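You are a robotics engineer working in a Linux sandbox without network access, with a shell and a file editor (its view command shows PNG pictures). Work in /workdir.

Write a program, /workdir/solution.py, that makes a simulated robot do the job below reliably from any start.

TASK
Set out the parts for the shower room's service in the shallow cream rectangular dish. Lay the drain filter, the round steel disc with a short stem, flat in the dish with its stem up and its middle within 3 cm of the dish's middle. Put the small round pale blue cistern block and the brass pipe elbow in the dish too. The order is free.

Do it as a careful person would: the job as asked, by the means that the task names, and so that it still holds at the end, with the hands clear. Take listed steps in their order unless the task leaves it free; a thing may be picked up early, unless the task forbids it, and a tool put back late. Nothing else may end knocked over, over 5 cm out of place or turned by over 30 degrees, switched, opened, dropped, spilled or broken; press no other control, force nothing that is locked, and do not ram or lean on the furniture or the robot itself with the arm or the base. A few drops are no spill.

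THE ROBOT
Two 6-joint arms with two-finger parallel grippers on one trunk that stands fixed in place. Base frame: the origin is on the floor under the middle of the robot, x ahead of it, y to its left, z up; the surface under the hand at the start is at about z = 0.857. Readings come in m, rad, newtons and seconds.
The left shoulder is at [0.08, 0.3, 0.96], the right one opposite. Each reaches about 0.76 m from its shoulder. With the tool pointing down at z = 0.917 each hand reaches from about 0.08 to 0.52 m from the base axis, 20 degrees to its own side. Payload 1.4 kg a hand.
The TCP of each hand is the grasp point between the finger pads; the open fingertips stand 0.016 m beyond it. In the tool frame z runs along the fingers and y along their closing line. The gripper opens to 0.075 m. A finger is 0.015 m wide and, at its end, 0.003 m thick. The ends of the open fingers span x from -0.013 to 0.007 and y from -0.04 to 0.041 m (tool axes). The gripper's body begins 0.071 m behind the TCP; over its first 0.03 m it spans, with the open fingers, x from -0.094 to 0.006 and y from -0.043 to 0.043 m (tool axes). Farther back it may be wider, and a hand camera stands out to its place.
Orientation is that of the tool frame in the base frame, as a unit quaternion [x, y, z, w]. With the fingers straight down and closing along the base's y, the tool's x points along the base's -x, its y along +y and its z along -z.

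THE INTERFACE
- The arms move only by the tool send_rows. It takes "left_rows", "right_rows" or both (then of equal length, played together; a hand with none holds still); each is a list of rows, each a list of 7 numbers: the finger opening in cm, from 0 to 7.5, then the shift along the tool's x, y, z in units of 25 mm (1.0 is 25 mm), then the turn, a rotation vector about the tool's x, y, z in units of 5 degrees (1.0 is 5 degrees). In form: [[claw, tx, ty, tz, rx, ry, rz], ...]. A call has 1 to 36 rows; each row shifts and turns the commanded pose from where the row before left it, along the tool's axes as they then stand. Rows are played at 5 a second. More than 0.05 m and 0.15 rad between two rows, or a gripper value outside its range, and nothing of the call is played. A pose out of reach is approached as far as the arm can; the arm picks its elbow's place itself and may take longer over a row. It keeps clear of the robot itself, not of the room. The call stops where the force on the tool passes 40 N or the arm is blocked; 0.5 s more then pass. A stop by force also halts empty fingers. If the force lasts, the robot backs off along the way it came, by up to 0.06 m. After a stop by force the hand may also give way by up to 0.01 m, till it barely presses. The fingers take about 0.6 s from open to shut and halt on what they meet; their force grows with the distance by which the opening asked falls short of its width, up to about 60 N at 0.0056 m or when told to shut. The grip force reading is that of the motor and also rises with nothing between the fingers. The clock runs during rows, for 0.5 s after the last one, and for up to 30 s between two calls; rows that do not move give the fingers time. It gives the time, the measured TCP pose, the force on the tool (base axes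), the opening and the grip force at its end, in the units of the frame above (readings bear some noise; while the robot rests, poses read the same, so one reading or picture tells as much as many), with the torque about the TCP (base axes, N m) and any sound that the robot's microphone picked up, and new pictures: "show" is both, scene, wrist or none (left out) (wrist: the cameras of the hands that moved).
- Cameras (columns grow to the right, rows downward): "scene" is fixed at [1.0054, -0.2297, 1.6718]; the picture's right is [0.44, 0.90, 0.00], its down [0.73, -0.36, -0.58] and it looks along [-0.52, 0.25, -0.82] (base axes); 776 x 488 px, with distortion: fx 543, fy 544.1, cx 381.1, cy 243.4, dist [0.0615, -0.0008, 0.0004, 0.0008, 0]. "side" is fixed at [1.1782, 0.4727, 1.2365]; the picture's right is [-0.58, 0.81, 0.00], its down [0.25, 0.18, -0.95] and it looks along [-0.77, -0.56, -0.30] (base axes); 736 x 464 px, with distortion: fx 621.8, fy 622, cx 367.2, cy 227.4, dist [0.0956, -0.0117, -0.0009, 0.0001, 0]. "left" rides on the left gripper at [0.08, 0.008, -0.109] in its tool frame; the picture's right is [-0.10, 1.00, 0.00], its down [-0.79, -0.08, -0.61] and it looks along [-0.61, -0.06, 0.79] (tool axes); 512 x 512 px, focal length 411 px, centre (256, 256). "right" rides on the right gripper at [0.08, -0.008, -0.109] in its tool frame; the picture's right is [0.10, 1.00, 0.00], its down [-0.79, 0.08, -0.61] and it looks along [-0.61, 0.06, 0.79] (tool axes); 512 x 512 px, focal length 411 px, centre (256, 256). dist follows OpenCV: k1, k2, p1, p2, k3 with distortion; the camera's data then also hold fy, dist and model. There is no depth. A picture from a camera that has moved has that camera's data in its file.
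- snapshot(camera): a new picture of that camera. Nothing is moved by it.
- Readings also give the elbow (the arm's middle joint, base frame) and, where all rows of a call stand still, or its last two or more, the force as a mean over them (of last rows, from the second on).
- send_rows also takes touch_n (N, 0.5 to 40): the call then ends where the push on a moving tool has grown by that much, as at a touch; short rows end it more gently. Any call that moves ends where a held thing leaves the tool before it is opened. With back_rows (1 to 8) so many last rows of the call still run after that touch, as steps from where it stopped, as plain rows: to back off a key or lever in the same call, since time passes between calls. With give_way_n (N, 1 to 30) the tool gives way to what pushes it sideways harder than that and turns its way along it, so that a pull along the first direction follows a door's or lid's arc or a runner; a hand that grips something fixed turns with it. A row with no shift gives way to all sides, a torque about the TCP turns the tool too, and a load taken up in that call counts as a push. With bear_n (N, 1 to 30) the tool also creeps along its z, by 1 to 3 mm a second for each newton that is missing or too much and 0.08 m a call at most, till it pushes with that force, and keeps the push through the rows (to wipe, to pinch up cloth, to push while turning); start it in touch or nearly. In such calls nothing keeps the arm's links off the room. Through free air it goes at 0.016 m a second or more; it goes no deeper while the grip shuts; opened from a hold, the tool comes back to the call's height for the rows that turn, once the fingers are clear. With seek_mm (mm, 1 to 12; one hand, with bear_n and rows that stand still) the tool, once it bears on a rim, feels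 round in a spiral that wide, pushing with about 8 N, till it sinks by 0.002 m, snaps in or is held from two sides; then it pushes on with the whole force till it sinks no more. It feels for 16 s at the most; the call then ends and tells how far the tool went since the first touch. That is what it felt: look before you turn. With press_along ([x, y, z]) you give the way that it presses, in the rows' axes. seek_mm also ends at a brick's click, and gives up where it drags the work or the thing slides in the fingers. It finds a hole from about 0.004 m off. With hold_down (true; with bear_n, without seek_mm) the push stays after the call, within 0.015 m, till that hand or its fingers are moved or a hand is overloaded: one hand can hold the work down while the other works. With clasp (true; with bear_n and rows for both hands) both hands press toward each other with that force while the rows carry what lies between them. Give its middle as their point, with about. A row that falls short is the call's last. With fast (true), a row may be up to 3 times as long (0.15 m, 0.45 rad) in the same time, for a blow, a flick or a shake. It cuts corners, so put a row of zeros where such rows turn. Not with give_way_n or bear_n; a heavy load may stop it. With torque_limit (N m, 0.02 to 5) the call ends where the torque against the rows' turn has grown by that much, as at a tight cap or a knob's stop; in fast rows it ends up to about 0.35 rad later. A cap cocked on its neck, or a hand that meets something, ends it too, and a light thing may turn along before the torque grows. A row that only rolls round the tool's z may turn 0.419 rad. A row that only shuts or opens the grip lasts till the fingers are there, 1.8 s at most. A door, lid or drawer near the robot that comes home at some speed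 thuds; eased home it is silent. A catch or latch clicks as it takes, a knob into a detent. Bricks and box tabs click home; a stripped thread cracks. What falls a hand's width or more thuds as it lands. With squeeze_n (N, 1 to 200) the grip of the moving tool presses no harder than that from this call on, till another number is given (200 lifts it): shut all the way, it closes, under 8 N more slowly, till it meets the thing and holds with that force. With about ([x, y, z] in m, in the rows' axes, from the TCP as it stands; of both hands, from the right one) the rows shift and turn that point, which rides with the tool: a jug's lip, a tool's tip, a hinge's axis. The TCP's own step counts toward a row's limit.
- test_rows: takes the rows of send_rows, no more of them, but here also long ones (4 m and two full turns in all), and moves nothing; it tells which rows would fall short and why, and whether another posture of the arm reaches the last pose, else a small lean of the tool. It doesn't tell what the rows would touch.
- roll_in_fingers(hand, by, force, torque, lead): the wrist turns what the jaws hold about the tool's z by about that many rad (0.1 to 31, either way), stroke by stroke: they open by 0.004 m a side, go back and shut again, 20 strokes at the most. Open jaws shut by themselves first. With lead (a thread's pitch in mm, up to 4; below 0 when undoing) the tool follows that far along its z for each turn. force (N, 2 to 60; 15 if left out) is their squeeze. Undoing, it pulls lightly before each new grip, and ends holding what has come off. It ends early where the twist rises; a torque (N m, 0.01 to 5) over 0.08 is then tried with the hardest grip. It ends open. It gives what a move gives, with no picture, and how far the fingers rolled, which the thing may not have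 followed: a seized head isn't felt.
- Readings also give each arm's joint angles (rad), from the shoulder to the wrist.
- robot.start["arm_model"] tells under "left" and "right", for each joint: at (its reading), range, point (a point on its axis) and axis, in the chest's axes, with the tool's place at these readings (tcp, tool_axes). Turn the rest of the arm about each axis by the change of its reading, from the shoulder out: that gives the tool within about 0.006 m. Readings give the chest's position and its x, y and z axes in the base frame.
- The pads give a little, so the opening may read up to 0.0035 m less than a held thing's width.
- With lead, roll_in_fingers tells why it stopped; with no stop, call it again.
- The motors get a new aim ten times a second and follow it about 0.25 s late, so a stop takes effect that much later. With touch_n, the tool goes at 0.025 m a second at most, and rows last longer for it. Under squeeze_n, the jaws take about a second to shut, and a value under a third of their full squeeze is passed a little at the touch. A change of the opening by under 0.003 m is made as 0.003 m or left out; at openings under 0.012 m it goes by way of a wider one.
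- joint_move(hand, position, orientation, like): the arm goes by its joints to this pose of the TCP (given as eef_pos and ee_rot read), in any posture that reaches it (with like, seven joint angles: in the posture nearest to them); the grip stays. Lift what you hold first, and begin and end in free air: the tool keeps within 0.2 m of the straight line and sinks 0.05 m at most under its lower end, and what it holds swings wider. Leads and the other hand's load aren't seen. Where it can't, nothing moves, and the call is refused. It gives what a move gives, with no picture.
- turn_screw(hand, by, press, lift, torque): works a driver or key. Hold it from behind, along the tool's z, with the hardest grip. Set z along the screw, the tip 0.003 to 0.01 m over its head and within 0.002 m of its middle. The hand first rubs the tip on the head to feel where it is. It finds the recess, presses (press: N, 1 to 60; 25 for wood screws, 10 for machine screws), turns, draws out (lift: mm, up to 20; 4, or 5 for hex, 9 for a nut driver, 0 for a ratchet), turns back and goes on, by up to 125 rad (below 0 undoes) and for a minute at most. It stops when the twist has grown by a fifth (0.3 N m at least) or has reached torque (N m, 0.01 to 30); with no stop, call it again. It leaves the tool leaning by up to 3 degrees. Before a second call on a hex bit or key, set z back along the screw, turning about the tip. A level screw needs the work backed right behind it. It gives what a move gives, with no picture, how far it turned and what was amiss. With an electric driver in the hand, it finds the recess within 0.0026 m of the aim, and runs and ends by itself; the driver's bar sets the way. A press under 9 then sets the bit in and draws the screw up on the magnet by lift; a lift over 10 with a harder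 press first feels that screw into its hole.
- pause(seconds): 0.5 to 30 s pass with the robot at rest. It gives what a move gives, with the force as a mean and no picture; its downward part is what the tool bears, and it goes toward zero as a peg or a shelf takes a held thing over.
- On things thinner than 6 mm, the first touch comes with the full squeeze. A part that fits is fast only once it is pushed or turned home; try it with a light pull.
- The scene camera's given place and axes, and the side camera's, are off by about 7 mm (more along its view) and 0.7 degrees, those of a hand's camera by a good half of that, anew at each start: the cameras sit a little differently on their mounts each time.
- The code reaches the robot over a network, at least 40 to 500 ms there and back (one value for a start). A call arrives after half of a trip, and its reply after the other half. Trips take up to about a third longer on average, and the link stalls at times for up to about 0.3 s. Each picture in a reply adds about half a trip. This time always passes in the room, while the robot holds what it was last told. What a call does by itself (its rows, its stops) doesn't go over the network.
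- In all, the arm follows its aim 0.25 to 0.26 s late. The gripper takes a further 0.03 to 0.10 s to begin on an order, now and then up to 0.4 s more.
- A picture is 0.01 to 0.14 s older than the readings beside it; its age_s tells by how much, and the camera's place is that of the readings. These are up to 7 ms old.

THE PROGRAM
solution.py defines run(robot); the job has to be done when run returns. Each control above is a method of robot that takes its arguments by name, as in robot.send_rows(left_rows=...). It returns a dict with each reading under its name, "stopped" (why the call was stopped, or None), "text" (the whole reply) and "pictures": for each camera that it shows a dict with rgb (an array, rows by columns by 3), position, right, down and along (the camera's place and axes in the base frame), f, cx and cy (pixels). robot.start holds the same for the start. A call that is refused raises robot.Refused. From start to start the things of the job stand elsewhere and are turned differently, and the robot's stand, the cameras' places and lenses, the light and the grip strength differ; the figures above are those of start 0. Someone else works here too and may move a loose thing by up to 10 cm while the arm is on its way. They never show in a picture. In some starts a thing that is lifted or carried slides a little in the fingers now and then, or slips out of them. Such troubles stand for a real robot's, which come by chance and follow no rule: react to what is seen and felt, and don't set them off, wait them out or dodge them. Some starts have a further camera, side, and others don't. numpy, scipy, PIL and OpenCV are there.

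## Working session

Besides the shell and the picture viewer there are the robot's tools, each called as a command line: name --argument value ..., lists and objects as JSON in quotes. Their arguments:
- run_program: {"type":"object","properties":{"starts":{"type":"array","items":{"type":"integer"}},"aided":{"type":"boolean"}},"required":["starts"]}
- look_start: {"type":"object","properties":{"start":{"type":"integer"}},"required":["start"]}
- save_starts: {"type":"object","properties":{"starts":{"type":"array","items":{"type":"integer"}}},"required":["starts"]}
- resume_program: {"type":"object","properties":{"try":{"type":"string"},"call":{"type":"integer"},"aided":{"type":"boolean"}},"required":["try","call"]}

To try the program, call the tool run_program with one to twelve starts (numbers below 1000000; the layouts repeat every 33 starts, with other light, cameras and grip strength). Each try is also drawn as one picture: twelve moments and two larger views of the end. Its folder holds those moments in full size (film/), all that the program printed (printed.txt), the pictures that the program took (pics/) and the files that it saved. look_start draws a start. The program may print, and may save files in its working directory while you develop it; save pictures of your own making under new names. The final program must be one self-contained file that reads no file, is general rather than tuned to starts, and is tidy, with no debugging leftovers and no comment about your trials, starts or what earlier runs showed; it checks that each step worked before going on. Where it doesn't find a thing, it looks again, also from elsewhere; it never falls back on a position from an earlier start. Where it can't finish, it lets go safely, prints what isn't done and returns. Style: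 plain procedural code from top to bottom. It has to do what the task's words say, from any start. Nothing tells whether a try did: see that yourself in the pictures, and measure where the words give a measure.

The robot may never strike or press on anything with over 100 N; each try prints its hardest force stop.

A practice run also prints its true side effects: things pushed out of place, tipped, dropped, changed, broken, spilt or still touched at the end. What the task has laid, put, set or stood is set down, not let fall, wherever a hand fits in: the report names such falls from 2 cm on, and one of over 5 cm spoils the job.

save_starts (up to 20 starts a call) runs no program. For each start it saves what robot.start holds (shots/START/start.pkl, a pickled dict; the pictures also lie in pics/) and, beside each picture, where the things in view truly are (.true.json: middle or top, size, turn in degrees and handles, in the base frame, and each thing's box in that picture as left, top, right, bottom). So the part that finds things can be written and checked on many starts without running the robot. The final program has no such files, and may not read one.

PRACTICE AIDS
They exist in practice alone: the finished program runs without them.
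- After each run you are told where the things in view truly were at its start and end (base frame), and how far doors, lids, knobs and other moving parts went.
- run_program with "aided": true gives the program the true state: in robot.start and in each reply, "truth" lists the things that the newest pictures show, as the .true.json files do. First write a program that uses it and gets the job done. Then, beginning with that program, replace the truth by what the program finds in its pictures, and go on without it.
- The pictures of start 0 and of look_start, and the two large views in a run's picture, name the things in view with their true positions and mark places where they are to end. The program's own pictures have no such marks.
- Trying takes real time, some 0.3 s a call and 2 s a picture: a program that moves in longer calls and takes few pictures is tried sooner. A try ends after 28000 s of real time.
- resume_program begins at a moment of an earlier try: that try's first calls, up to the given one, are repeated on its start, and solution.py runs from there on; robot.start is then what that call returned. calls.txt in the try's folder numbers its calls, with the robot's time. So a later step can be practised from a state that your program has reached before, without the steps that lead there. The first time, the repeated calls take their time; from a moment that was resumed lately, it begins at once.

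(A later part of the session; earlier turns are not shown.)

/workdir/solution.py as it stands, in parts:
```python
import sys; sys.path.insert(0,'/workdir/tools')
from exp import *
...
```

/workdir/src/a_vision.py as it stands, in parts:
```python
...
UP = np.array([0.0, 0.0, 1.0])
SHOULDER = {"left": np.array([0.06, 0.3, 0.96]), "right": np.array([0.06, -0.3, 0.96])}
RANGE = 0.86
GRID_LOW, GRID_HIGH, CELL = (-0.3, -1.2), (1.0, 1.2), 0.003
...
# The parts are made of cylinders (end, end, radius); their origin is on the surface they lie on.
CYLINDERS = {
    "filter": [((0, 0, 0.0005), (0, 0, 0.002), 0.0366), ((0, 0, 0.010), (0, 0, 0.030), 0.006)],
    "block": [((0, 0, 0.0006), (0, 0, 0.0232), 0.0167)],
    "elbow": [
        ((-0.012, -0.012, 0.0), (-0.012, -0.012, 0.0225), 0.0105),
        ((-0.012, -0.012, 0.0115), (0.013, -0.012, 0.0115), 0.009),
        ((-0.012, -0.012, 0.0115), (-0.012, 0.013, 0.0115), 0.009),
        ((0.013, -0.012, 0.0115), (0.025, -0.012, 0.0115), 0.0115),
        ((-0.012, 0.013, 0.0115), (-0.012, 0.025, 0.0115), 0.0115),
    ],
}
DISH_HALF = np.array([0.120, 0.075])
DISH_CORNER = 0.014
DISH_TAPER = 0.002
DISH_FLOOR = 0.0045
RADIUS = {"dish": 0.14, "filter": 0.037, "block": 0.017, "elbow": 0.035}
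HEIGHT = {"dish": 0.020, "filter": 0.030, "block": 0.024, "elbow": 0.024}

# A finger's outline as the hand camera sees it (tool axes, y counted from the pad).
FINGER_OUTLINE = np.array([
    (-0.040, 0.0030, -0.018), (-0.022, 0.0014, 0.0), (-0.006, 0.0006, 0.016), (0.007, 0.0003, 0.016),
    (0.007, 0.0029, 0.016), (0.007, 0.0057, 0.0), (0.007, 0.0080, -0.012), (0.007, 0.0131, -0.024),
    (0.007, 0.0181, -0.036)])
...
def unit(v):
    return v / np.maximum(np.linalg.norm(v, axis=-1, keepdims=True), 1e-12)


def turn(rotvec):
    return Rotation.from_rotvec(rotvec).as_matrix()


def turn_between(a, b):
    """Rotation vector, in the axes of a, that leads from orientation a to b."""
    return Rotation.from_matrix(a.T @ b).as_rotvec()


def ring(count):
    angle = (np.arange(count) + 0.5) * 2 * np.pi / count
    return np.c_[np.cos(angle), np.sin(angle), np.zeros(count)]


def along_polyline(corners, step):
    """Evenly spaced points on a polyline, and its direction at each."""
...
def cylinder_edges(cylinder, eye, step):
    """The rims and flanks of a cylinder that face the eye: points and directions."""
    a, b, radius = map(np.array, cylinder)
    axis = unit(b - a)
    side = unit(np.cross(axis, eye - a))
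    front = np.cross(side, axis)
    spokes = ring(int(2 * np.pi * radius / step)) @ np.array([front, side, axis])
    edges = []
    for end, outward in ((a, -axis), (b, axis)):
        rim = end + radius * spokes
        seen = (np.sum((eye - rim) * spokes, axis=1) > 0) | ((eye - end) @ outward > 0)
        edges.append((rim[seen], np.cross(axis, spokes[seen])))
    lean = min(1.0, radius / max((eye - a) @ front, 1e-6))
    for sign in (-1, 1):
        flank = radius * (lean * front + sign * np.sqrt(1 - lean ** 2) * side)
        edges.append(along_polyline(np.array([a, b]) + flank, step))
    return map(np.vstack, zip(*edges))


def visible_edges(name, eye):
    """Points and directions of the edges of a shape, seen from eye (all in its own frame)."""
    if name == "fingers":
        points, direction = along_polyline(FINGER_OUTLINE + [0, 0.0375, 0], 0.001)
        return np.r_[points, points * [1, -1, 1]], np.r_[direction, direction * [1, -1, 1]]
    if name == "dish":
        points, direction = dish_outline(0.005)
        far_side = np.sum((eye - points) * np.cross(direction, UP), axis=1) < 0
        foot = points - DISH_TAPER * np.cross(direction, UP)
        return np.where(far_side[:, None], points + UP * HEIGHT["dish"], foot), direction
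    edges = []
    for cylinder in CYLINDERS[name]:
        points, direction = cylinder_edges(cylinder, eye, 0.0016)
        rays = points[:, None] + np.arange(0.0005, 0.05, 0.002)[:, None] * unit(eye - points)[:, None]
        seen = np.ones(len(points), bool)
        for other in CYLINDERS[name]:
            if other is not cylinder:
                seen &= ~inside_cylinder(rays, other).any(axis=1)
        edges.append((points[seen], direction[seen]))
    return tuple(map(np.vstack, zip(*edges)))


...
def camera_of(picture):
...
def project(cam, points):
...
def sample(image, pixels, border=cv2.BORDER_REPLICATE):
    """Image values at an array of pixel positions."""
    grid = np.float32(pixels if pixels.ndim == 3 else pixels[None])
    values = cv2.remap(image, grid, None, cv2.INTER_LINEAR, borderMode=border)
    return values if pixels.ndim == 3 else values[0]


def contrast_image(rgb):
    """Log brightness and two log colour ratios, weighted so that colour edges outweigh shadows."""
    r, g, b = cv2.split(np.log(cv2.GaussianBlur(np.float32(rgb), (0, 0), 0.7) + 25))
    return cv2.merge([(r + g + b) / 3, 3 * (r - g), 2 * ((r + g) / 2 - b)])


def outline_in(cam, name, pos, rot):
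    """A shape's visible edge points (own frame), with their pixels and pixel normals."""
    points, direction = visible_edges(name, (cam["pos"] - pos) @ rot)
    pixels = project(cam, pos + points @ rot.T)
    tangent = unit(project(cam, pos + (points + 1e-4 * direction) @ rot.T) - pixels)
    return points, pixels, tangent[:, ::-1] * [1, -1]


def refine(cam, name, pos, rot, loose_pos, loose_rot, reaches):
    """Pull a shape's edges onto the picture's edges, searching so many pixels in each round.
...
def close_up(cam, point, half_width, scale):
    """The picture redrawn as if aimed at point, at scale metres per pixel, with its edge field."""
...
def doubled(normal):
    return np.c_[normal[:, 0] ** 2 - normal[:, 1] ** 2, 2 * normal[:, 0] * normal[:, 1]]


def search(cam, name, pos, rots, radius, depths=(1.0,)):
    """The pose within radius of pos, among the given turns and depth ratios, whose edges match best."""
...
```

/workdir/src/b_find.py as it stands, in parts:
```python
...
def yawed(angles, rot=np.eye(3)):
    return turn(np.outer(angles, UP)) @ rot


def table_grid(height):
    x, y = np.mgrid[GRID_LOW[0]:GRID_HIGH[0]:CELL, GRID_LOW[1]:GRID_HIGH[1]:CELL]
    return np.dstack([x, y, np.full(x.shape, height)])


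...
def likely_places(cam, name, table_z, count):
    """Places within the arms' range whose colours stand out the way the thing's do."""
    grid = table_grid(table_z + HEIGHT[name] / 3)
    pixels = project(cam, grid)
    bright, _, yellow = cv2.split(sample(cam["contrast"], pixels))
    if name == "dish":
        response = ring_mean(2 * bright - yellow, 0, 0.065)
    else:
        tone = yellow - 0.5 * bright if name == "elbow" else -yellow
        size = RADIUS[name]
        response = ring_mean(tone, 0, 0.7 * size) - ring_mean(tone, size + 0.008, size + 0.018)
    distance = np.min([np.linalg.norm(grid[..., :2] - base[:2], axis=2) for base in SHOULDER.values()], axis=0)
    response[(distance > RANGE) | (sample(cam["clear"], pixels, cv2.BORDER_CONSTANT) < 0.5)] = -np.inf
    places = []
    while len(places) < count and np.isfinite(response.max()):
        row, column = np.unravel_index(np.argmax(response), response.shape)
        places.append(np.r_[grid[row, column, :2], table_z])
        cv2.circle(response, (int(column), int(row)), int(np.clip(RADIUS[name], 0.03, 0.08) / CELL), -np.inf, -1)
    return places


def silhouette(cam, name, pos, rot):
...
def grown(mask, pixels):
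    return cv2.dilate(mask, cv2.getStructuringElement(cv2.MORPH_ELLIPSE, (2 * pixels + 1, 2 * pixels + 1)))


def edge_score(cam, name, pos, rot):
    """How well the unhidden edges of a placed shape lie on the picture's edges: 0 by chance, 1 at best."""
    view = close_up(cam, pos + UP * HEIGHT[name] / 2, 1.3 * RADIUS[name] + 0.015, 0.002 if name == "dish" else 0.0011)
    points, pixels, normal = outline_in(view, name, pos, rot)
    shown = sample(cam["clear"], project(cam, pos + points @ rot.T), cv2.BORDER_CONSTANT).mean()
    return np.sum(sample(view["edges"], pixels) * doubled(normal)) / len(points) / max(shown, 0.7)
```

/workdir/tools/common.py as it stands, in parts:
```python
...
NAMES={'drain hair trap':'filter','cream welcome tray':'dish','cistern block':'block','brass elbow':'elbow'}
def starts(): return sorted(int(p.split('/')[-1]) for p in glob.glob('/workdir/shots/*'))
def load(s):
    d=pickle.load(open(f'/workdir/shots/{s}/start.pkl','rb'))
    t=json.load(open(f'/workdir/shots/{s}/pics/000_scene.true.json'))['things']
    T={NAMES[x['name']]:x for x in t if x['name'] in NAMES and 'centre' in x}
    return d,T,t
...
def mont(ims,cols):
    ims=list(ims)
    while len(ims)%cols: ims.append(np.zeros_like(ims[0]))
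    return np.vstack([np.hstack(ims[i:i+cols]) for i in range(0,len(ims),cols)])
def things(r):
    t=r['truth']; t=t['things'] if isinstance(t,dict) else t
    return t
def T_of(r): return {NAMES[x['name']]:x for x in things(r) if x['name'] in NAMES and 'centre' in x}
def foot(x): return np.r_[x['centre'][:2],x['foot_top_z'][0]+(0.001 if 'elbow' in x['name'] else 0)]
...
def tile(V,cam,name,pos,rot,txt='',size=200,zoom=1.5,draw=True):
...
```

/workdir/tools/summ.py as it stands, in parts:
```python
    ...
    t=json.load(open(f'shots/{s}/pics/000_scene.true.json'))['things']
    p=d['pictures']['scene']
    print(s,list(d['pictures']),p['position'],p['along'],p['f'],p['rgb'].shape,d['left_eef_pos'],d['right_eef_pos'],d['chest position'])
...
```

View /workdir/view/a.png

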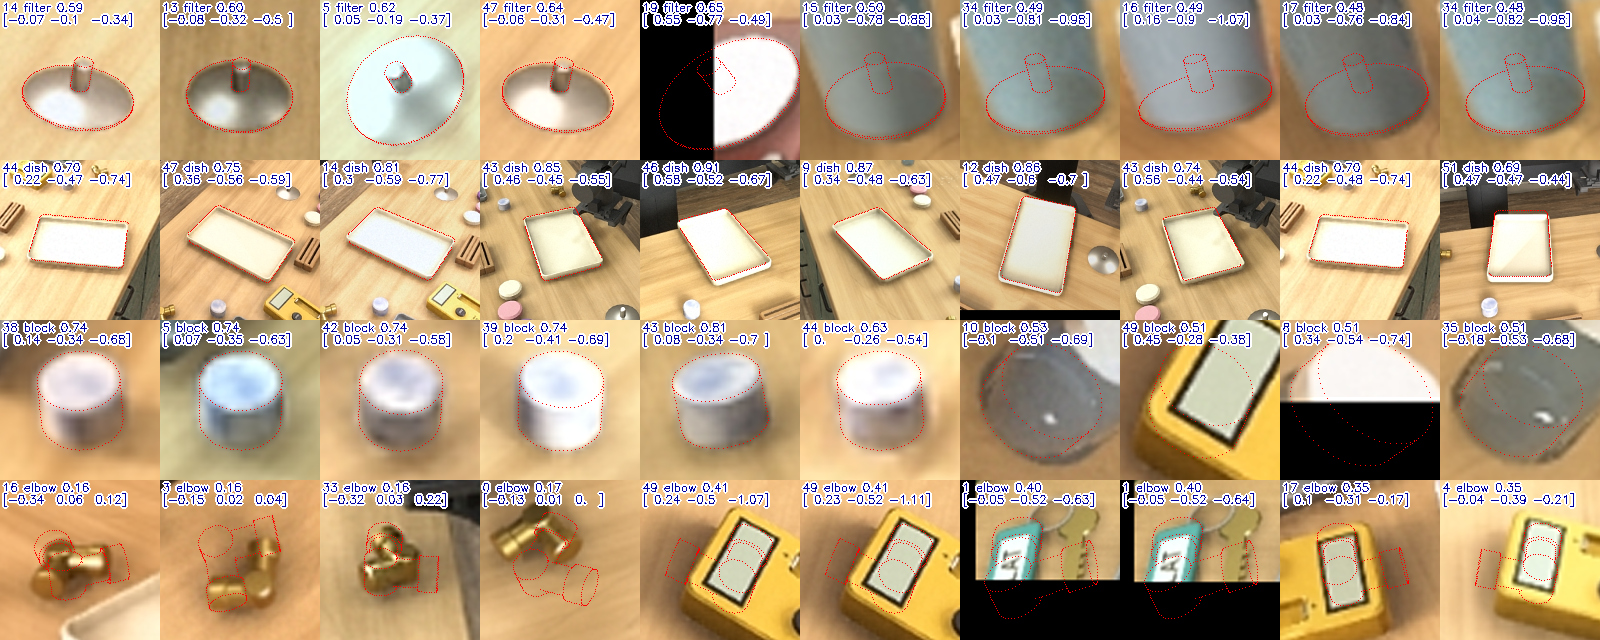

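```bash
cd /workdir && cat > /tmp/c.py <<'E'
import sys,time; sys.path[:0]=['/workdir/tools','/workdir/src']
from common import *
import b_find as V
from scipy.optimize import minimize
np.set_printoptions(suppress=True,linewidth=200)
def model(x):
    LA,LB,cl,rc,rp,rk,hk,h0=np.array(x)/1000; o=-0.009
    V.CYLINDERS['elbow']=[((o,o,h0),(o,o,hk),rk),((o,o,rc),(o+LA-cl,o,rc),rp),((o,o,rc),(o,o+LB-cl,rc),rp),((o+LA-cl,o,rc),(o+LA,o,rc),rc),((o,o+LB-cl,rc),(o,o+LB,rc),rc)]
x=np.array([32,32,11,10.5,8.3,9.5,21,0.])
C=[]
for s in starts():
  d,T,t=load(s)
  for k in('scene','side'):
    c=V.camera_of(d['pictures'][k]); c['contrast']=V.contrast_image(c['rgb']); c['clear']=np.ones(c['rgb'].shape[:2],np.float32); C.append([c,foot(T['elbow']),T['elbow']['yaw']])
for it in range(3):
    model(x); F=[]
    for c,p,yaw in C:
        sc,p1,R1=V.search(c,'elbow',p,V.yawed(np.radians(np.arange(0,360,10) if it==0 else yaw+off+np.arange(-8,9,4))),0.04)
        p2,R2=V.refine(c,'elbow',p1,R1,[.002]*3,[.005,.005,.2],(2,1.5)); F.append((V.edge_score(c,'elbow',p2,R2),c,p2,R2,(np.degrees(np.arctan2(R2[1,0],R2[0,0]))-yaw)%360))
    F.sort(key=lambda f:-f[0]); off=np.median([f[4] for f in F[:20]]); print(np.round([f[0] for f in F[::5]],2),np.round([f[4] for f in F[::5]]))
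    G=[(V.close_up(c,p+[0,0,.01],.05,.0011),p,R) for _,c,p,R,_ in F[:40]]
    def f(x):
        model(x); t=0
        for v,p,R in G:
            _,px,n=V.outline_in(v,'elbow',p,R); t+=np.sum(V.sample(v['edges'],px)*V.doubled(n))/len(n)
        return t/len(G)
    for i in range(len(x)):
        ds=np.arange(-1.5,1.6,.25); x[i]+=ds[np.argmax([f(x+d*np.eye(len(x))[i]) for d in ds])]
    print(x,f(x))
ims=[tile(V,c,'elbow',p,R,f'{sc:.2f}',zoom=1.1) for sc,c,p,R,_ in F[::10]]
for run in ['005_start10','005_start0','005_start5','005_start7']:
  for r in pickle.load(open(f'runs/{run}/log.pkl','rb')):
    if 'right' in r['pictures'] and 'elbow' in T_of(r):
        o=T_of(r)['elbow']; c=V.camera_of(r['pictures']['right']); c['contrast']=V.contrast_image(c['rgb']); c['clear']=np.ones(c['rgb'].shape[:2],np.float32)
        sc,p1,R1=V.search(c,'elbow',foot(o),V.yawed(np.radians(o['yaw']+off+np.arange(-8,9,4))),0.03,np.arange(.85,1.16,.05))
        p2,R2=V.refine(c,'elbow',p1,R1,[.01]*3,[.04,.04,.2],(4,3,2)); sc=V.edge_score(c,'elbow',p2,R2)
        if sc>.3: ims.append(tile(V,c,'elbow',p2,R2,f'{sc:.2f}',zoom=1.1))
cv2.imwrite('view/a.png',mont(ims[:24],8))
E
python3 /tmp/c.py
```

```text
[0.53 0.48 0.45 0.44 0.43 0.42 0.41 0.4  0.39 0.38 0.37 0.36 0.34 0.34 0.31 0.24] [180. 179. 178. 179. 180. 183. 179. 182. 180. 177. 179. 183. 172. 174. 181.  46.]
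[32.   31.75 10.25 10.25  9.55  8.5  20.5   0.5 ] 0.4658673224247122
[0.55 0.52 0.51 0.48 0.48 0.46 0.46 0.45 0.45 0.43 0.41 0.41 0.38 0.35 0.32 0.3 ] [184. 178. 181. 180. 181. 178. 181. 177. 182. 181. 177. 181. 174. 180. 177. 177.]
[32.   31.75 10.   10.25  9.55  8.5  20.25  0.25] 0.48339660520716005
[0.55 0.52 0.51 0.49 0.48 0.47 0.46 0.45 0.44 0.43 0.41 0.4  0.38 0.36 0.32 0.31] [183. 179. 181. 179. 180. 179. 178. 180. 180. 179. 180. 177. 174. 180. 181. 181.]
[32.   31.75  9.75 10.25  9.55  8.5  20.25  0.25] 0.4848372434611779
```

View /workdir/view/a.png

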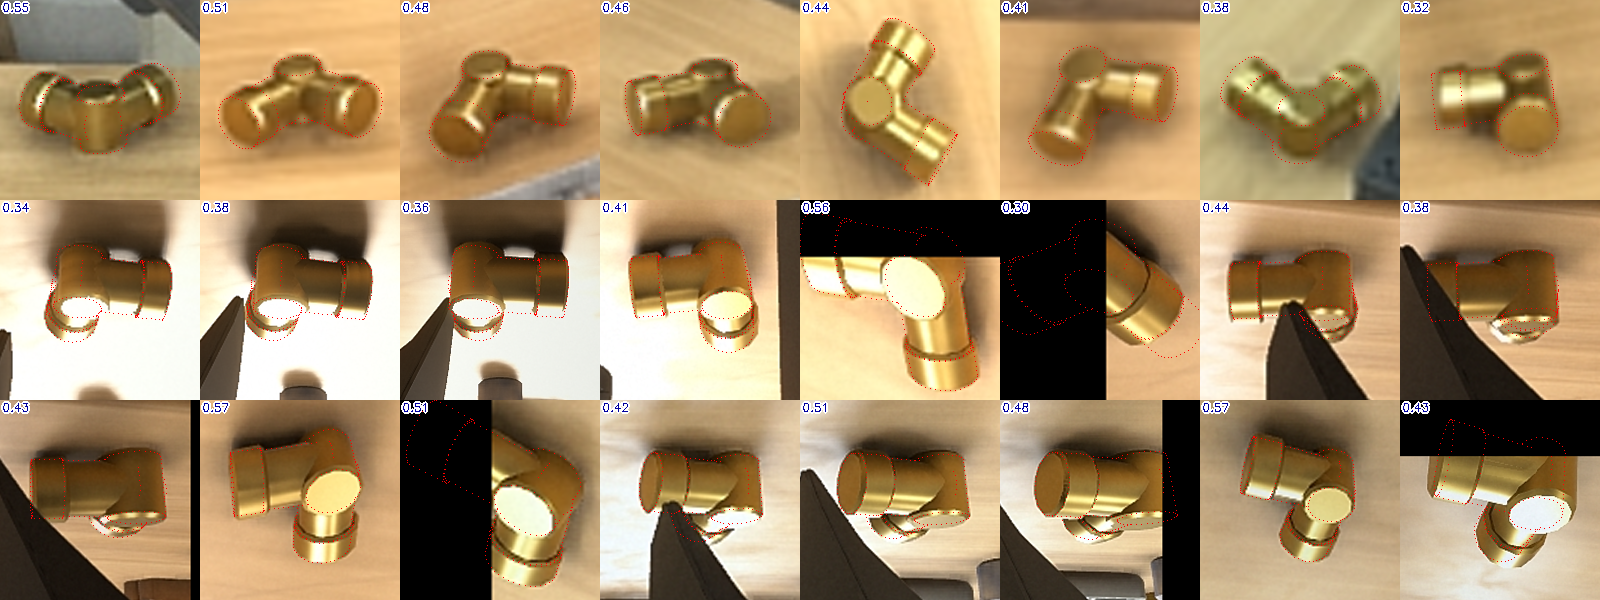

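```bash
cd /workdir && cat > /tmp/d.py <<'E'
exec(open('/tmp/c.py').read().split('for it in range(3)')[0])
x=np.array([31,31,10,10,8.5,9.2,20.5,0.]); off=180
W=[]
for run in ['005_start10','005_start0','005_start5','005_start7']:
  for r in pickle.load(open(f'runs/{run}/log.pkl','rb')):
    if 'right' in r['pictures'] and 'elbow' in T_of(r):
        model(x); o=T_of(r)['elbow']; c=V.camera_of(r['pictures']['right']); c['contrast']=V.contrast_image(c['rgb']); c['clear']=np.ones(c['rgb'].shape[:2],np.float32)
        sc,p1,R1=V.search(c,'elbow',foot(o),V.yawed(np.radians(o['yaw']+off+np.arange(-8,9,4))),0.03,np.arange(.85,1.16,.05))
        if sc>.3: W.append([c,p1,R1])
for it in range(4):
    model(x)
    for w in W: w[1:]=V.refine(w[0],'elbow',w[1],w[2],[.01]*3,[.04,.04,.2],(3,2))
    G=[(V.close_up(c,p+[0,0,.01],.05,.0005),p,R) for c,p,R in W]
    def f(x):
        model(x); t=0
        for v,p,R in G:
            _,px,n=V.outline_in(v,'elbow',p,R); t+=np.sum(V.sample(v['edges'],px)*V.doubled(n))/200
        return t/len(G)
    for i in range(len(x)):
        ds=np.arange(-.6,.7,.2); x[i]+=ds[np.argmax([f(x+d*np.eye(len(x))[i]) for d in ds])]
    print(x,f(x))
for n in ('elbow','block','filter','dish'):
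  r=[];E=[]
  for s in starts():
    d,T,t=load(s)
    for k in('scene','side'):
        c=V.camera_of(d['pictures'][k]); c['contrast']=V.contrast_image(c['rgb']); c['clear']=np.ones(c['rgb'].shape[:2],np.float32); p=foot(T[n])
        sc,p1,R1=V.search(c,n,p,V.yawed(np.radians(T[n]['yaw']+off+np.array([0]))),0.04)
        p2,R2=V.refine(c,n,p1,R1,[.2]*3,[.005,.005,.1],(2,1.5,1.5))
        if sc>.3: r.append(np.linalg.norm(p2-c['pos'])/np.linalg.norm(p-c['pos'])); E.append((p2-p)@R2)
  print(n,len(r),np.percentile(r,[10,25,50,75,90]).round(3),np.median(E,0).round(4))
E
python3 /tmp/d.py
```

```text
[31.2 31.6 10.  10.2  9.1  9.  20.7 -0.4] 0.5135361698719909
[31.4 31.8 10.  10.6  9.7  9.  20.7 -1. ] 0.5443576285028595
[31.6 32.  10.  10.8 10.1  9.  20.7 -1. ] 0.5665579376071802
[31.8 32.2 10.  10.8 10.5  9.  21.1 -0.8] 0.5765152975759377
elbow 69 [1.052 1.058 1.068 1.075 1.08 ] [-0.0116  0.0083 -0.0369]
block 80 [1.004 1.012 1.023 1.029 1.035] [-0.0002 -0.0017 -0.0096]
filter 80 [1.    1.011 1.021 1.029 1.035] [-0.0009  0.0007 -0.009 ]
dish 80 [0.992 0.998 1.004 1.01  1.018] [ 0.0005 -0.0013 -0.0009]
```

```bash
cd /workdir && cat > /tmp/e.py <<'E'
src=open('/tmp/d.py').read()
exec(src.split('for it in range(4)')[0])
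x=np.array([30,30,10,9.7,8.5,9.,20,0.])
def cls(pts):
    out=[]
    for p in pts:
        best=None
        for k,(a,b,r) in enumerate(V.CYLINDERS['elbow']):
            a,b=np.array(a),np.array(b); s=(p-a)@(b-a)/((b-a)@(b-a)); rad=p-a-s*(b-a)
            if -1e-4<s<1+1e-4 and abs(np.linalg.norm(rad)-r)<1e-6: best=(k,s,rad/r)
        out.append(best)
    return out
def build(cl):
    C=V.CYLINDERS['elbow']; return np.array([np.array(C[k][0])*(1-s)+np.array(C[k][1])*s+C[k][2]*r for k,s,r in cl])
for it in range(6):
    H=np.eye(8)*.5;g=np.zeros(8)
    for w in W:
        model(x); w[1:]=V.refine(w[0],'elbow',w[1],w[2],[.01]*3,[.04,.04,.2],(3,2,2)); c,p,R=w
        pts,off_,tr,n,_=c['dbg']; cl=cls(pts); u0=V.project(c,p+pts@R.T); J=[]
        for e in np.eye(8): model(x+.01*e); J.append(np.sum((V.project(c,p+build(cl)@R.T)-u0)*n,1)/.01)
        for e in np.eye(6)*1e-5: J.append(np.sum((V.project(c,p+e[:3]+pts@(V.turn(e[3:])@R).T)-u0)*n,1)/1e-2)
        J=np.array(J).T; wt=tr/(1+off_**2); A=(J.T*wt)@J; b=(J.T*wt)@off_; K=A[:8,8:]@np.linalg.inv(A[8:,8:])
        H+=A[:8,:8]-K@A[8:,:8]; g+=b[:8]-K@b[8:]
    H[0,0]+=1e6; x+=np.linalg.solve(H,g)*1.3; print(x.round(2))
model(x)
exec("for n in ('elbow',):"+src.split("for n in ('elbow','block','filter','dish'):")[1])
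E
python3 /tmp/e.py
```

```text
[30.   29.78 10.1   9.66  8.53  8.9  20.1   0.05]
[30.   29.66 10.15  9.64  8.59  8.84 20.25  0.07]
[30.   29.59 10.17  9.65  8.63  8.77 20.41  0.07]
[30.   29.55 10.19  9.69  8.66  8.74 20.59  0.16]
[30.   29.52 10.2   9.72  8.69  8.7  20.73  0.23]
[30.   29.52 10.21  9.74  8.71  8.67 20.82  0.29]
elbow 71 [0.978 0.989 0.999 1.012 1.026] [ 0.0007 -0.0026  0.001 ]
```

```bash
cd /workdir && python3 - <<'E'
s=open('src/a_vision.py').read()
a=s.index('CYLINDERS = {'); b=s.index('DISH_HALF =')
s=s[:a]+'''CYLINDERS = {
    "filter": [((0, 0, 0.0005), (0, 0, 0.002), 0.0360), ((0, 0, 0.010), (0, 0, 0.0295), 0.006)],
    "block": [((0, 0, 0.0006), (0, 0, 0.0232), 0.0166)],
    "elbow": [
        ((-0.009, -0.009, 0.0), (-0.009, -0.009, 0.0206), 0.0088),
        ((-0.009, -0.009, 0.01), (0.011, -0.009, 0.01), 0.0087),
        ((-0.009, -0.009, 0.01), (-0.009, 0.011, 0.01), 0.0087),
        ((0.011, -0.009, 0.01), (0.021, -0.009, 0.01), 0.0098),
        ((-0.009, 0.011, 0.01), (-0.009, 0.021, 0.01), 0.0098),
    ],
}
'''+s[b:]
s=s.replace('"elbow": 0.035}','"elbow": 0.028}').replace('"elbow": 0.024}','"elbow": 0.021}')
a=s.index('        far_side ='); b=s.index('    edges = []\n    for cylinder in CYL')
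s=s[:a]+'''        outward = np.cross(direction, UP)
        near = np.sum((eye - points) * outward, axis=1) > 0
        rim = points + UP * HEIGHT["dish"] - DISH_WALL / 2 * outward * near[:, None]
        return np.r_[rim, (points - DISH_TAPER * outward)[near]], np.r_[direction, direction[near]]
'''+s[b:]
s=s.replace('DISH_FLOOR =','DISH_WALL = 0.004\nDISH_FLOOR =')
open('src/a_vision.py','w').write(s)
E
cat > src/c_arm.py <<'E'
from b_find import *  #DEV


# ---------------------------------------------------------------- the arms

def about(axis, angle):
    return turn(np.multiply.outer(angle, np.eye(3)[axis]))


def heading(v):
    return np.arctan2(v[..., 1], v[..., 0])


def level(azimuth):
    return np.stack([np.cos(azimuth), np.sin(azimuth), 0 * azimuth], axis=-1)


def wrapped(angle):
    return (angle + np.pi) % (2 * np.pi) - np.pi


def leaning(azimuth, tilt, bank=0.0):
    """Tool axes with the fingers swung by tilt from straight down toward azimuth, then banked."""
    return about(2, azimuth) @ about(0, bank) @ about(1, np.pi - tilt)


def joints_for(hand, pos, rot):
    """Joint angles for tool poses, and the reach to spare. Too far a pose is drawn in at its height."""
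    wrist = pos + rot @ WRIST_IN_TOOL - SHOULDER[hand]
    swing = heading(wrist)
    local = about(2, -swing) @ rot
    pitch = np.arctan2(local[..., 0, 2], local[..., 2, 2]) % (2 * np.pi)
    yaw = -np.arcsin(np.clip(local[..., 1, 2], -1, 1))
    roll = np.arctan2(local[..., 1, 0], local[..., 1, 1])
    out = np.hypot(wrist[..., 0], wrist[..., 1]) - SHOULDER_OUT - WRIST_LINK * np.sin(pitch)
    up = wrist[..., 2] - WRIST_LINK * np.cos(pitch)
    spare = np.sqrt(np.maximum(STRETCHED ** 2 - up ** 2, 0)) - out
    out = out + np.minimum(spare, 0)
    cosine = (out ** 2 + up ** 2 - UPPER_ARM ** 2 - FOREARM ** 2) / (2 * UPPER_ARM * FOREARM)
    bend = np.arccos(np.clip(cosine, -1, 1))
    lift = np.arctan2(out, up) - np.arctan2(FOREARM * np.sin(bend), UPPER_ARM + FOREARM * np.cos(bend))
    return np.stack([swing, lift, bend, pitch - lift - bend, yaw, roll], axis=-1), spare


def arm_at(hand, joints):
    """The arm's chain of points from the shoulder to the TCP, and the tool's axes."""
    swing = about(2, joints[0])
    pitches = np.cumsum(joints[1:4])
    rot = swing @ about(1, pitches[2]) @ about(0, joints[4]) @ about(2, joints[5])
    links = (swing @ about(1, pitches) @ UP) * np.array([[UPPER_ARM], [FOREARM], [WRIST_LINK]])
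    chain = np.cumsum([SHOULDER[hand] + SHOULDER_OUT * swing[:, 0], *links, -rot @ WRIST_IN_TOOL], axis=0)
    return chain, rot


def read_pose(job, hand):
    return np.array(job["now"][hand + "_eef_pos"]), Rotation.from_quat(job["now"][hand + "_ee_rot"]).as_matrix()


def tool_pose(job, hand):
    """The tool's pose, with the twist that its camera has shown."""
    pos, rot = read_pose(job, hand)
    return pos, rot @ job[hand]["twist"]


def send(job, hand, poses, **options):
    """Play commanded poses. False if the call ended early."""
    arm = job[hand]
    for first in range(0, len(poses), 36):
        rows = []
        for pos, rot in poses[first:first + 36]:
            shift = (pos - arm["aim"][0]) @ arm["aim"][1] / 0.025
            swing = np.degrees(turn_between(arm["aim"][1], rot)) / 5
            rows.append([float(v) for v in (100 * arm["opening"], *shift, *swing)])
            arm["aim"] = pos, rot
        job["now"] = job["robot"].send_rows(**{hand + "_rows": rows}, **options)
        if job["now"]["stopped"] or "out of reach" in job["now"]["text"]:
            arm["aim"] = read_pose(job, hand)
            return False
    return True


def path_between(hand, start, goal, fractions, straight):
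    """Poses from start to goal, in a straight line or on an arc round the shoulder."""
    ends = [pos - SHOULDER[hand] for pos, _ in (start, goal)]
    sweep = 0.0 if straight else wrapped(heading(ends[1]) - heading(ends[0]))
    back, forth = about(2, -sweep), about(2, sweep * fractions)
    places = ends[0] + np.outer(fractions, back @ ends[1] - ends[0])
    turns = start[1] @ turn(np.outer(fractions, turn_between(start[1], back @ goal[1])))
    return SHOULDER[hand] + np.einsum("nij,nj->ni", forth, places), forth @ turns


def move(job, hand, pos, rot, speed=0.12, within=None, straight=True, learn=True):
    """Move the tool, aiming each joint ahead by its friction lag; correct till within that distance."""
    arm = job[hand]
    goal = pos, rot @ arm["twist"].T
    lag = arm["lag"].copy()
    for attempt in range(4 if within else 1):
        start = read_pose(job, hand)
        length = max(np.linalg.norm(pos - start[0]), 0.3 * np.linalg.norm(turn_between(start[1], goal[1])))
        count = int(np.ceil(length / speed * 5)) + 1
        fractions = (1 - np.cos(np.linspace(0, np.pi, count + 1))) / 2
        joints = np.clip(joints_for(hand, *path_between(hand, start, goal, fractions, straight))[0], *JOINT_RANGE)
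        way, poses = np.zeros(6), []
        for before, after in zip(joints, joints[1:]):
            way = np.clip(way + (after - before) / 0.002, -1, 1)
            aim = np.clip(after + lag[0] * (1 - way) / 2 + lag[1] * (1 + way) / 2, *JOINT_RANGE)
            chain, axes = arm_at(hand, aim)
            poses.append((chain[-1], axes))
        if not send(job, hand, poses):
            return False
        trailing = np.clip(aim - joints_for(hand, *read_pose(job, hand))[0], -0.04, 0.04)
        driven = np.array([way == -1, way == 1])
        if joints[-1, 2] > 0.5:
            lag += 0.7 * driven * (trailing - lag)
        if learn and attempt == 0:
            arm["lag"] = lag.copy()
        miss = np.linalg.norm(arm_at(hand, joints[-1])[0][-1] - read_pose(job, hand)[0])
        LOG(job, "   move", hand, pos.round(3), ((read_pose(job, hand)[0] - pos) * 1000).round(1), (lag * 1000).round().astype(int).tolist())  #DEV
        if within and miss < within:
            break
    return True


def set_fingers(job, hand, opening, **options):
    job[hand]["opening"] = min(opening, WIDE_OPEN)
    return send(job, hand, [job[hand]["aim"]] * 3, **options)


def finger_points(opening):
    """Points on both faces of one finger, and of the other (tool axes)."""
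    x, z = np.r_[FINGER_PLATE, along_polyline(FINGER_PLATE, 0.011)[0]].T
    thickness = np.interp(z, *FINGER_THICKNESS)
    one = np.r_[np.c_[x, 0 * z, z], np.c_[x, thickness, z]] + [0, opening / 2, 0]
    return one, one * [1, -1, 1]


def body_points(job, hand):
    """Points on the gripper's body, and on the hand camera and its stalk (tool axes)."""
    lens, axes = job[hand]["camera_box"]
    cube = np.mgrid[-1:2, -1:2, -1:2].reshape(3, -1).T
    box = lens + (cube * 0.0115 - [0, 0, 0.013]) @ axes.T
    stalk = box.mean(axis=0) - np.outer(np.arange(0.02, 0.09, 0.012), [1, 0, 0])
    return np.r_[box, stalk, cube * [0.05, 0.045, 0.008] + [-0.044, 0, -0.07]]


# ---------------------------------------------------------------- looking

def prepared(picture):
    cam = camera_of(picture)
    cam["contrast"] = contrast_image(cam["rgb"])
    cam["clear"] = np.ones(cam["rgb"].shape[:2], np.float32)
    return cam


def hide_arm(cam, clear, hand, pos, rot):
    """Blank the pixels that an arm covers in a fixed camera's picture."""
    chain, axes = arm_at(hand, joints_for(hand, pos, rot)[0])
    palm = pos + axes @ [-0.044, 0, -0.06]
    parts = [(chain[:4], 0.042), ([chain[3], palm], 0.045), ([palm, pos], 0.04),
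             ([palm - 0.05 * axes[:, 1], palm + 0.05 * axes[:, 1]], 0.04),
             (pos + np.array([[0, 0, -0.12], [0.1, 0, -0.12]]) @ axes.T, 0.015)]
    for line, radius in parts:
        for point in along_polyline(np.array(line), 0.012)[0]:
            size = radius * cam["focal"][0] / np.linalg.norm(point - cam["pos"])
            cv2.circle(clear, tuple(int(v) for v in project(cam, point)), int(size), 0, -1)


def fixed_view(job, camera="scene"):
    cam = prepared(job["robot"].snapshot(camera=camera)["pictures"][camera])
    for hand in SHOULDER:
        hide_arm(cam, cam["clear"], hand, *read_pose(job, hand))
    return cam


def measure_mount(job, hand, cam):
    """Note where the hand camera sits on the tool, from how it sees the open fingers."""
    pos, rot = refine(cam, "fingers", *read_pose(job, hand), [0.005] * 3, [0.007] * 3, (20, 14, 8, 5, 3, 2))
    swing = turn_between(job[hand]["camera_box"][1], rot.T @ cam["rot"])
    job[hand]["mounts"].append(np.r_[(cam["pos"] - pos) @ rot, swing])


def hand_view(job, hand):
    """A new picture of a hand's camera, placed by its measured mount, with the fingers blanked."""
    cam = prepared(job["robot"].snapshot(camera=hand)["pictures"][hand])
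    opening = job["now"][hand + "_opening"]
    if opening > WIDE_OPEN - 0.0005:
        measure_mount(job, hand, cam)
    mount = np.median(job[hand]["mounts"], axis=0)
    pos, rot = tool_pose(job, hand)
    cam["pos"], cam["rot"] = pos + rot @ mount[:3], rot @ job[hand]["camera_box"][1] @ turn(mount[3:])
    outline = np.r_[FINGER_OUTLINE, [[0.007, 0.03, -0.05], [-0.09, 0.03, -0.06], [-0.09, 0.003, -0.06]]]
    for side in (-1, 1):
        pixels = project(cam, pos + ((outline + [0, opening / 2, 0]) * [1, side, 1]) @ rot.T)
        cv2.fillPoly(cam["clear"], [np.round(pixels).astype(np.int32)], 0)
    cam["clear"][int(project(cam, pos + rot @ [0.007, 0, -0.05])[1]):] = 0
    cam["clear"] = cv2.erode(cam["clear"], np.ones((9, 9)))
    return cam
E
python3 - <<'E'
s=open('/workdir/src/a_vision.py').read()
s=s.replace('''RANGE = 0.86''','''SHOULDER_OUT, UPPER_ARM, FOREARM, WRIST_LINK = 0.02, 0.264, 0.2522, 0.074
STRETCHED = 0.5145
WRIST_IN_TOOL = np.array([-0.044, 0.0, -0.1663])
JOINT_RANGE = np.array([[-2.4, -1.4, 0.14, -1.26, -1.45, -1.88], [2.4, 2.0, 2.7, 1.72, 1.45, 1.88]])
FRICTION_LAG = np.array([0.003, 0.011, 0.010, 0.007, 0.004, 0.004])
WIDE_OPEN = 0.075
FINGER_PLATE = np.array([(0.007, -0.055), (0.007, 0.016), (-0.006, 0.016), (-0.055, -0.03), (-0.094, -0.047)])
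FINGER_THICKNESS = ((-0.05, -0.036, -0.012, 0.016), (0.028, 0.018, 0.008, 0.003))
TABLE_GUESS = 0.857
PARTS = ("filter", "elbow", "block")
RANGE = 0.86''')
open('/workdir/src/a_vision.py','w').write(s)
E
cat > src/d_survey.py <<'E'
from c_arm import *  #DEV


def onto_height(cam, pos, z):
    """The point at height z on the camera's ray through pos."""
    return cam["pos"] + (pos - cam["pos"]) * (z - cam["pos"][2]) / (pos[2] - cam["pos"][2])


def dish_distance(dish, points):
    """Level distance from the dish's outer edge; negative inside."""
    corner = np.abs((points - dish[0]) @ dish[1][:, :2]) - (DISH_HALF - DISH_CORNER)
    return np.linalg.norm(np.maximum(corner, 0), axis=-1) + np.minimum(corner.max(axis=-1), 0) - DISH_CORNER


def find_dish(cam, table_z, loose_z):
    """The dish's pose in a fixed camera's picture, or None."""
    best = (0.5, None)
    for pos in likely_places(cam, "dish", table_z, 5):
        _, pos, rot = search(cam, "dish", pos, yawed(np.radians(np.arange(0, 180, 3))), 0.07, (0.97, 1, 1.03))
        turns = yawed(np.radians(np.arange(-6, 7, 2)), rot)
        _, pos, rot = search(cam, "dish", onto_height(cam, pos, table_z), turns, 0.03, (0.98, 1, 1.02))
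        pos, rot = refine(cam, "dish", onto_height(cam, pos, table_z), rot,
                          [0.02, 0.02, loose_z], [1e-5, 1e-5, 0.1], (4, 2, 1.5))
        score = edge_score(cam, "dish", pos, rot)
        if score > best[0]:
            best = (score, (pos, rot))
        if score > 0.7:
            break
    cam["score"] = best[0]  #DEV
    return best[1]


def wood_colour(cam, dish):
    """The counter's colour: the commonest round the dish, on the side away from the robot."""
    offsets = np.vstack([ring(90) * radius for radius in np.arange(0.15, 0.3, 0.01)])
    pixels = project(cam, dish[0] + offsets[offsets @ unit(dish[0] * [1, 1, 0]) > -0.05])
    return np.median(sample(cam["contrast"], pixels)[sample(cam["clear"], pixels, cv2.BORDER_CONSTANT) > 0.5], axis=0)


def colour_fits(cam, name, pos, rot, wood):
    inside = (silhouette(cam, name, pos, rot) > 0) & (cam["clear"] > 0)
    if inside.sum() < 20:
        return False
    colour = np.median(cam["contrast"][inside], axis=0) - wood
    cam["colour"] = colour  #DEV
    return np.all((colour > COLOUR[name][0]) & (colour < COLOUR[name][1]))


def find_part(cam, name, dish, hints):
    """A part's pose in a fixed camera's picture, or None. hints are further places to try."""
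    table_z = dish[0][2]
    wood = wood_colour(cam, dish)
    turns = yawed(np.radians(np.arange(0, 360, 12 if name == "elbow" else 360)))
    places = [(pos, 0.02) for pos in likely_places(cam, name, table_z, 14)]
    places += [(pos, 0.04) for pos in [*hints, *(dish[0] + np.outer([-0.075, 0, 0.075], dish[1][:, 0]))]]
    best = (MATCH[name], None)
    cam["all"] = []  #DEV
    for pos, radius in places:
        score, pos, rot = search(cam, name, pos, turns, radius)
        if score < MATCH[name] / 2:
            continue
        floor = table_z + DISH_FLOOR * (dish_distance(dish, onto_height(cam, pos, table_z)) < 0)
        pos, rot = refine(cam, name, onto_height(cam, pos, floor), rot,
                          [0.01, 0.01, 0.001], [1e-5, 1e-5, 0.2], (3, 2, 1.5))
        score = edge_score(cam, name, pos, rot)
        cam["all"].append((score, pos, rot, colour_fits(cam, name, pos, rot, wood), cam.get("colour")))  #DEV
        if score > best[0] and colour_fits(cam, name, pos, rot, wood):
            best = (score, (pos, rot))
    cam["score"] = best[0]  #DEV
    return best[1]


def map_counter(cam, things):
    """Two maps over the grid: the distance to other things, and to the end of the visible bare counter."""
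    dish = things["dish"]
    grid = table_grid(dish[0][2] + 0.01)
    pixels = project(cam, grid)
    image = sample(cv2.GaussianBlur(cam["contrast"], (0, 0), 1.2), pixels)
    shown = sample(cv2.erode(cam["clear"], np.ones((31, 31))), pixels, cv2.BORDER_CONSTANT) > 0.99
    off = image - wood_colour(cam, dish)
    wood = np.uint8(shown & (off[..., 0] > -0.3) & (np.abs(off[..., 1:]) < 0.3).all(axis=2))
    wood = cv2.morphologyEx(wood, cv2.MORPH_OPEN, np.ones((9, 9)))
    labels = cv2.connectedComponents(wood | np.uint8(dish_distance(dish, grid) < 0.03))[1]
    joined = np.uint8(labels == labels.flat[np.argmin(dish_distance(dish, grid))])
    top = np.zeros_like(wood)
    cv2.fillConvexPoly(top, cv2.convexHull(cv2.findNonZero(joined & (wood | (dish_distance(dish, grid) < -0.03)))), 1)
    known = sum(silhouette(cam, name, *pose) for name, pose in things.items())
    slope = np.sqrt((cv2.Sobel(image, -1, 1, 0) ** 2 + cv2.Sobel(image, -1, 0, 1) ** 2).sum(axis=2)) / 8
    inland = cv2.distanceTransform(top, cv2.DIST_L2, 5) * CELL
    edges = np.uint8((slope > 0.09) & shown & (inland > 0.04) & (sample(grown(known, 5), pixels) == 0))
    clutter = np.zeros_like(wood)
    outlines = cv2.findContours(cv2.morphologyEx(edges, cv2.MORPH_CLOSE, np.ones((3, 3))),
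                                cv2.RETR_EXTERNAL, cv2.CHAIN_APPROX_SIMPLE)[0]
    cv2.drawContours(clutter, [c for c in outlines if cv2.contourArea(c) > 30], -1, 1, -1)
    return cv2.distanceTransform(1 - clutter, cv2.DIST_L2, 5) * CELL, inland
E
python3 - <<'E'
s=open('/workdir/src/a_vision.py').read()
s=s.replace('''
# A finger's outline''','''
# The least edge match that counts as a find, and the range of each part's colour less the counter's.
MATCH = {"filter": 0.45, "block": 0.5, "elbow": 0.28}
COLOUR = {
    "filter": ((-0.7, -0.7, -0.85), (0.4, 0.3, -0.1)),
    "block": ((-0.2, -0.9, -1.3), (0.7, 0.1, -0.4)),
    "elbow": ((-0.8, -0.35, -0.15), (0.2, 0.35, 0.7)),
}

# A finger's outline''')
open('/workdir/src/a_vision.py','w').write(s)
E
cat > tools/test_scene.py <<'E'
import sys,time; sys.path[:0]=['/workdir/tools','/workdir/src']
from common import *
import d_survey as V
from multiprocessing import Pool
np.set_printoptions(suppress=True,linewidth=200)
def one(s):
    cv2.setNumThreads(1)
    d,T,t=load(s); out=[]
    c=V.prepared(d['pictures']['scene'])
    for h in V.SHOULDER: V.hide_arm(c,c['clear'],h,*V.read_pose({'now':d},h))
    dish=V.find_dish(c,.857,.01); th={'dish':dish}; e0=V.onto_height(c,dish[0],foot(T['dish'])[2])-foot(T['dish'])
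    out.append((s,'dish',True,c['score'],np.zeros(3),dish[0]-foot(T['dish']),True,None))
    for n in V.PARTS:
        r=V.find_part(c,n,dish,[])
        if r: th[n]=r
        for sc,p,R,cf,col in c['all']:
            err=V.onto_height(c,p,foot(T[n])[2])-foot(T[n])-e0
            out.append((s,n,np.linalg.norm(err[:2])<0.02,sc,col,err,cf,tile(V,c,n,p,R,f'{s} {n} {sc:.2f}\n{np.round(col,2)}',size=160)))
    cl,inl=V.map_counter(c,th)
    px=V.project(c,V.table_grid(dish[0][2]+.01))
    im=V.sample((c['rgb'][...,::-1]*(0.5+0.5*c['clear'][...,None])).astype(np.uint8),px,cv2.BORDER_CONSTANT); im[cl==0]=(im[cl==0]*.5+[127,0,0]); im[(inl>0)&(inl<.007)]=(0,255,0)
    j=int((dish[0][1]+1.2)/.003); j=np.clip(j,160,640)
    return out,cv2.resize(im[130:434,j-160:j+160],(200,190),interpolation=cv2.INTER_AREA)
if __name__=='__main__':
    S=[int(a) for a in sys.argv[1:]] or starts()
    t=time.time(); RES=Pool(2).map(one,S); O=sum([r[0] for r in RES],[]); print(time.time()-t); ims=[]
    for n in NAMES.values():
        tr=[max([o for o in O if o[0]==s and o[1]==n and o[2]],key=lambda o:o[3],default=None) for s in S]
        print(n,'missing',[s for s,x in zip(S,tr) if x is None],'colour rejected',[x[0] for x in tr if x and not x[6]]); tr=sorted([x for x in tr if x],key=lambda o:o[3])
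        fa=sorted([o for o in O if o[1]==n and not o[2] and o[6]],key=lambda o:-o[3])
        print('  true',[(o[0],round(float(o[3]),2)) for o in tr[:6]],np.median([o[3] for o in tr]).round(2),'false',[(o[0],round(float(o[3]),2)) for o in fa[:6]])
        print('  col',np.percentile([o[4] for o in tr],[0,50,100],axis=0).T.round(2).tolist(),'err',(np.std([o[5] for o in tr],0)*1000).round(1),(np.abs([o[5] for o in tr]).max(0)*1000).round(1))
        if n!='dish': ims+=[o[-1] for o in tr[:4]+fa[:6]]
    cv2.imwrite('view/b.png',mont(ims,10)); cv2.imwrite('view/a.png',mont([r[1] for r in RES][:40],8))
E
export OMP_NUM_THREADS=1 OPENBLAS_NUM_THREADS=1; python3 tools/test_scene.py
```

```text
97.23913526535034
filter missing [] colour rejected []
  true [(5, 0.6), (44, 0.61), (14, 0.62), (4, 0.64), (13, 0.64), (39, 0.65)] 0.74 false [(19, 0.64), (17, 0.49), (17, 0.49), (0, 0.46), (38, 0.45), (16, 0.45)]
  col [[-0.39, -0.11, 0.15], [-0.4, -0.31, 0.12], [-0.58, -0.48, -0.26]] err [2.9 3.5 0. ] [8.6 9.9 0. ]
dish missing [] colour rejected []
  true [(9, 0.69), (4, 0.7), (7, 0.7), (14, 0.7), (44, 0.71), (47, 0.75)] 0.83 false []
  col [[0.0, 0.0, 0.0], [0.0, 0.0, 0.0], [0.0, 0.0, 0.0]] err [ 7.9 10.5  8.7] [18.4 35.8 23.4]
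block missing [44] colour rejected []
  true [(5, 0.73), (38, 0.74), (42, 0.74), (39, 0.75), (16, 0.75), (19, 0.75)] 0.81 false [(44, 0.63), (46, 0.51), (46, 0.51), (8, 0.5), (51, 0.5), (51, 0.49)]
  col [[-0.08, 0.15, 0.33], [-0.6, -0.42, 0.0], [-0.9, -0.76, -0.52]] err [3.3 3.4 0. ] [9.7 7.3 0. ]
elbow missing [15, 19] colour rejected [36, 45]
  true [(11, 0.18), (44, 0.23), (7, 0.25), (45, 0.26), (34, 0.27), (3, 0.29)] 0.4 false [(35, 0.34), (15, 0.31), (15, 0.31), (15, 0.31), (19, 0.3), (5, 0.3)]
  col [[-0.65, -0.42, -0.3], [0.02, 0.1, 0.58], [0.3, 0.43, 0.69]] err [3.4 4.6 0. ] [ 8.3 12.7  0. ]
```

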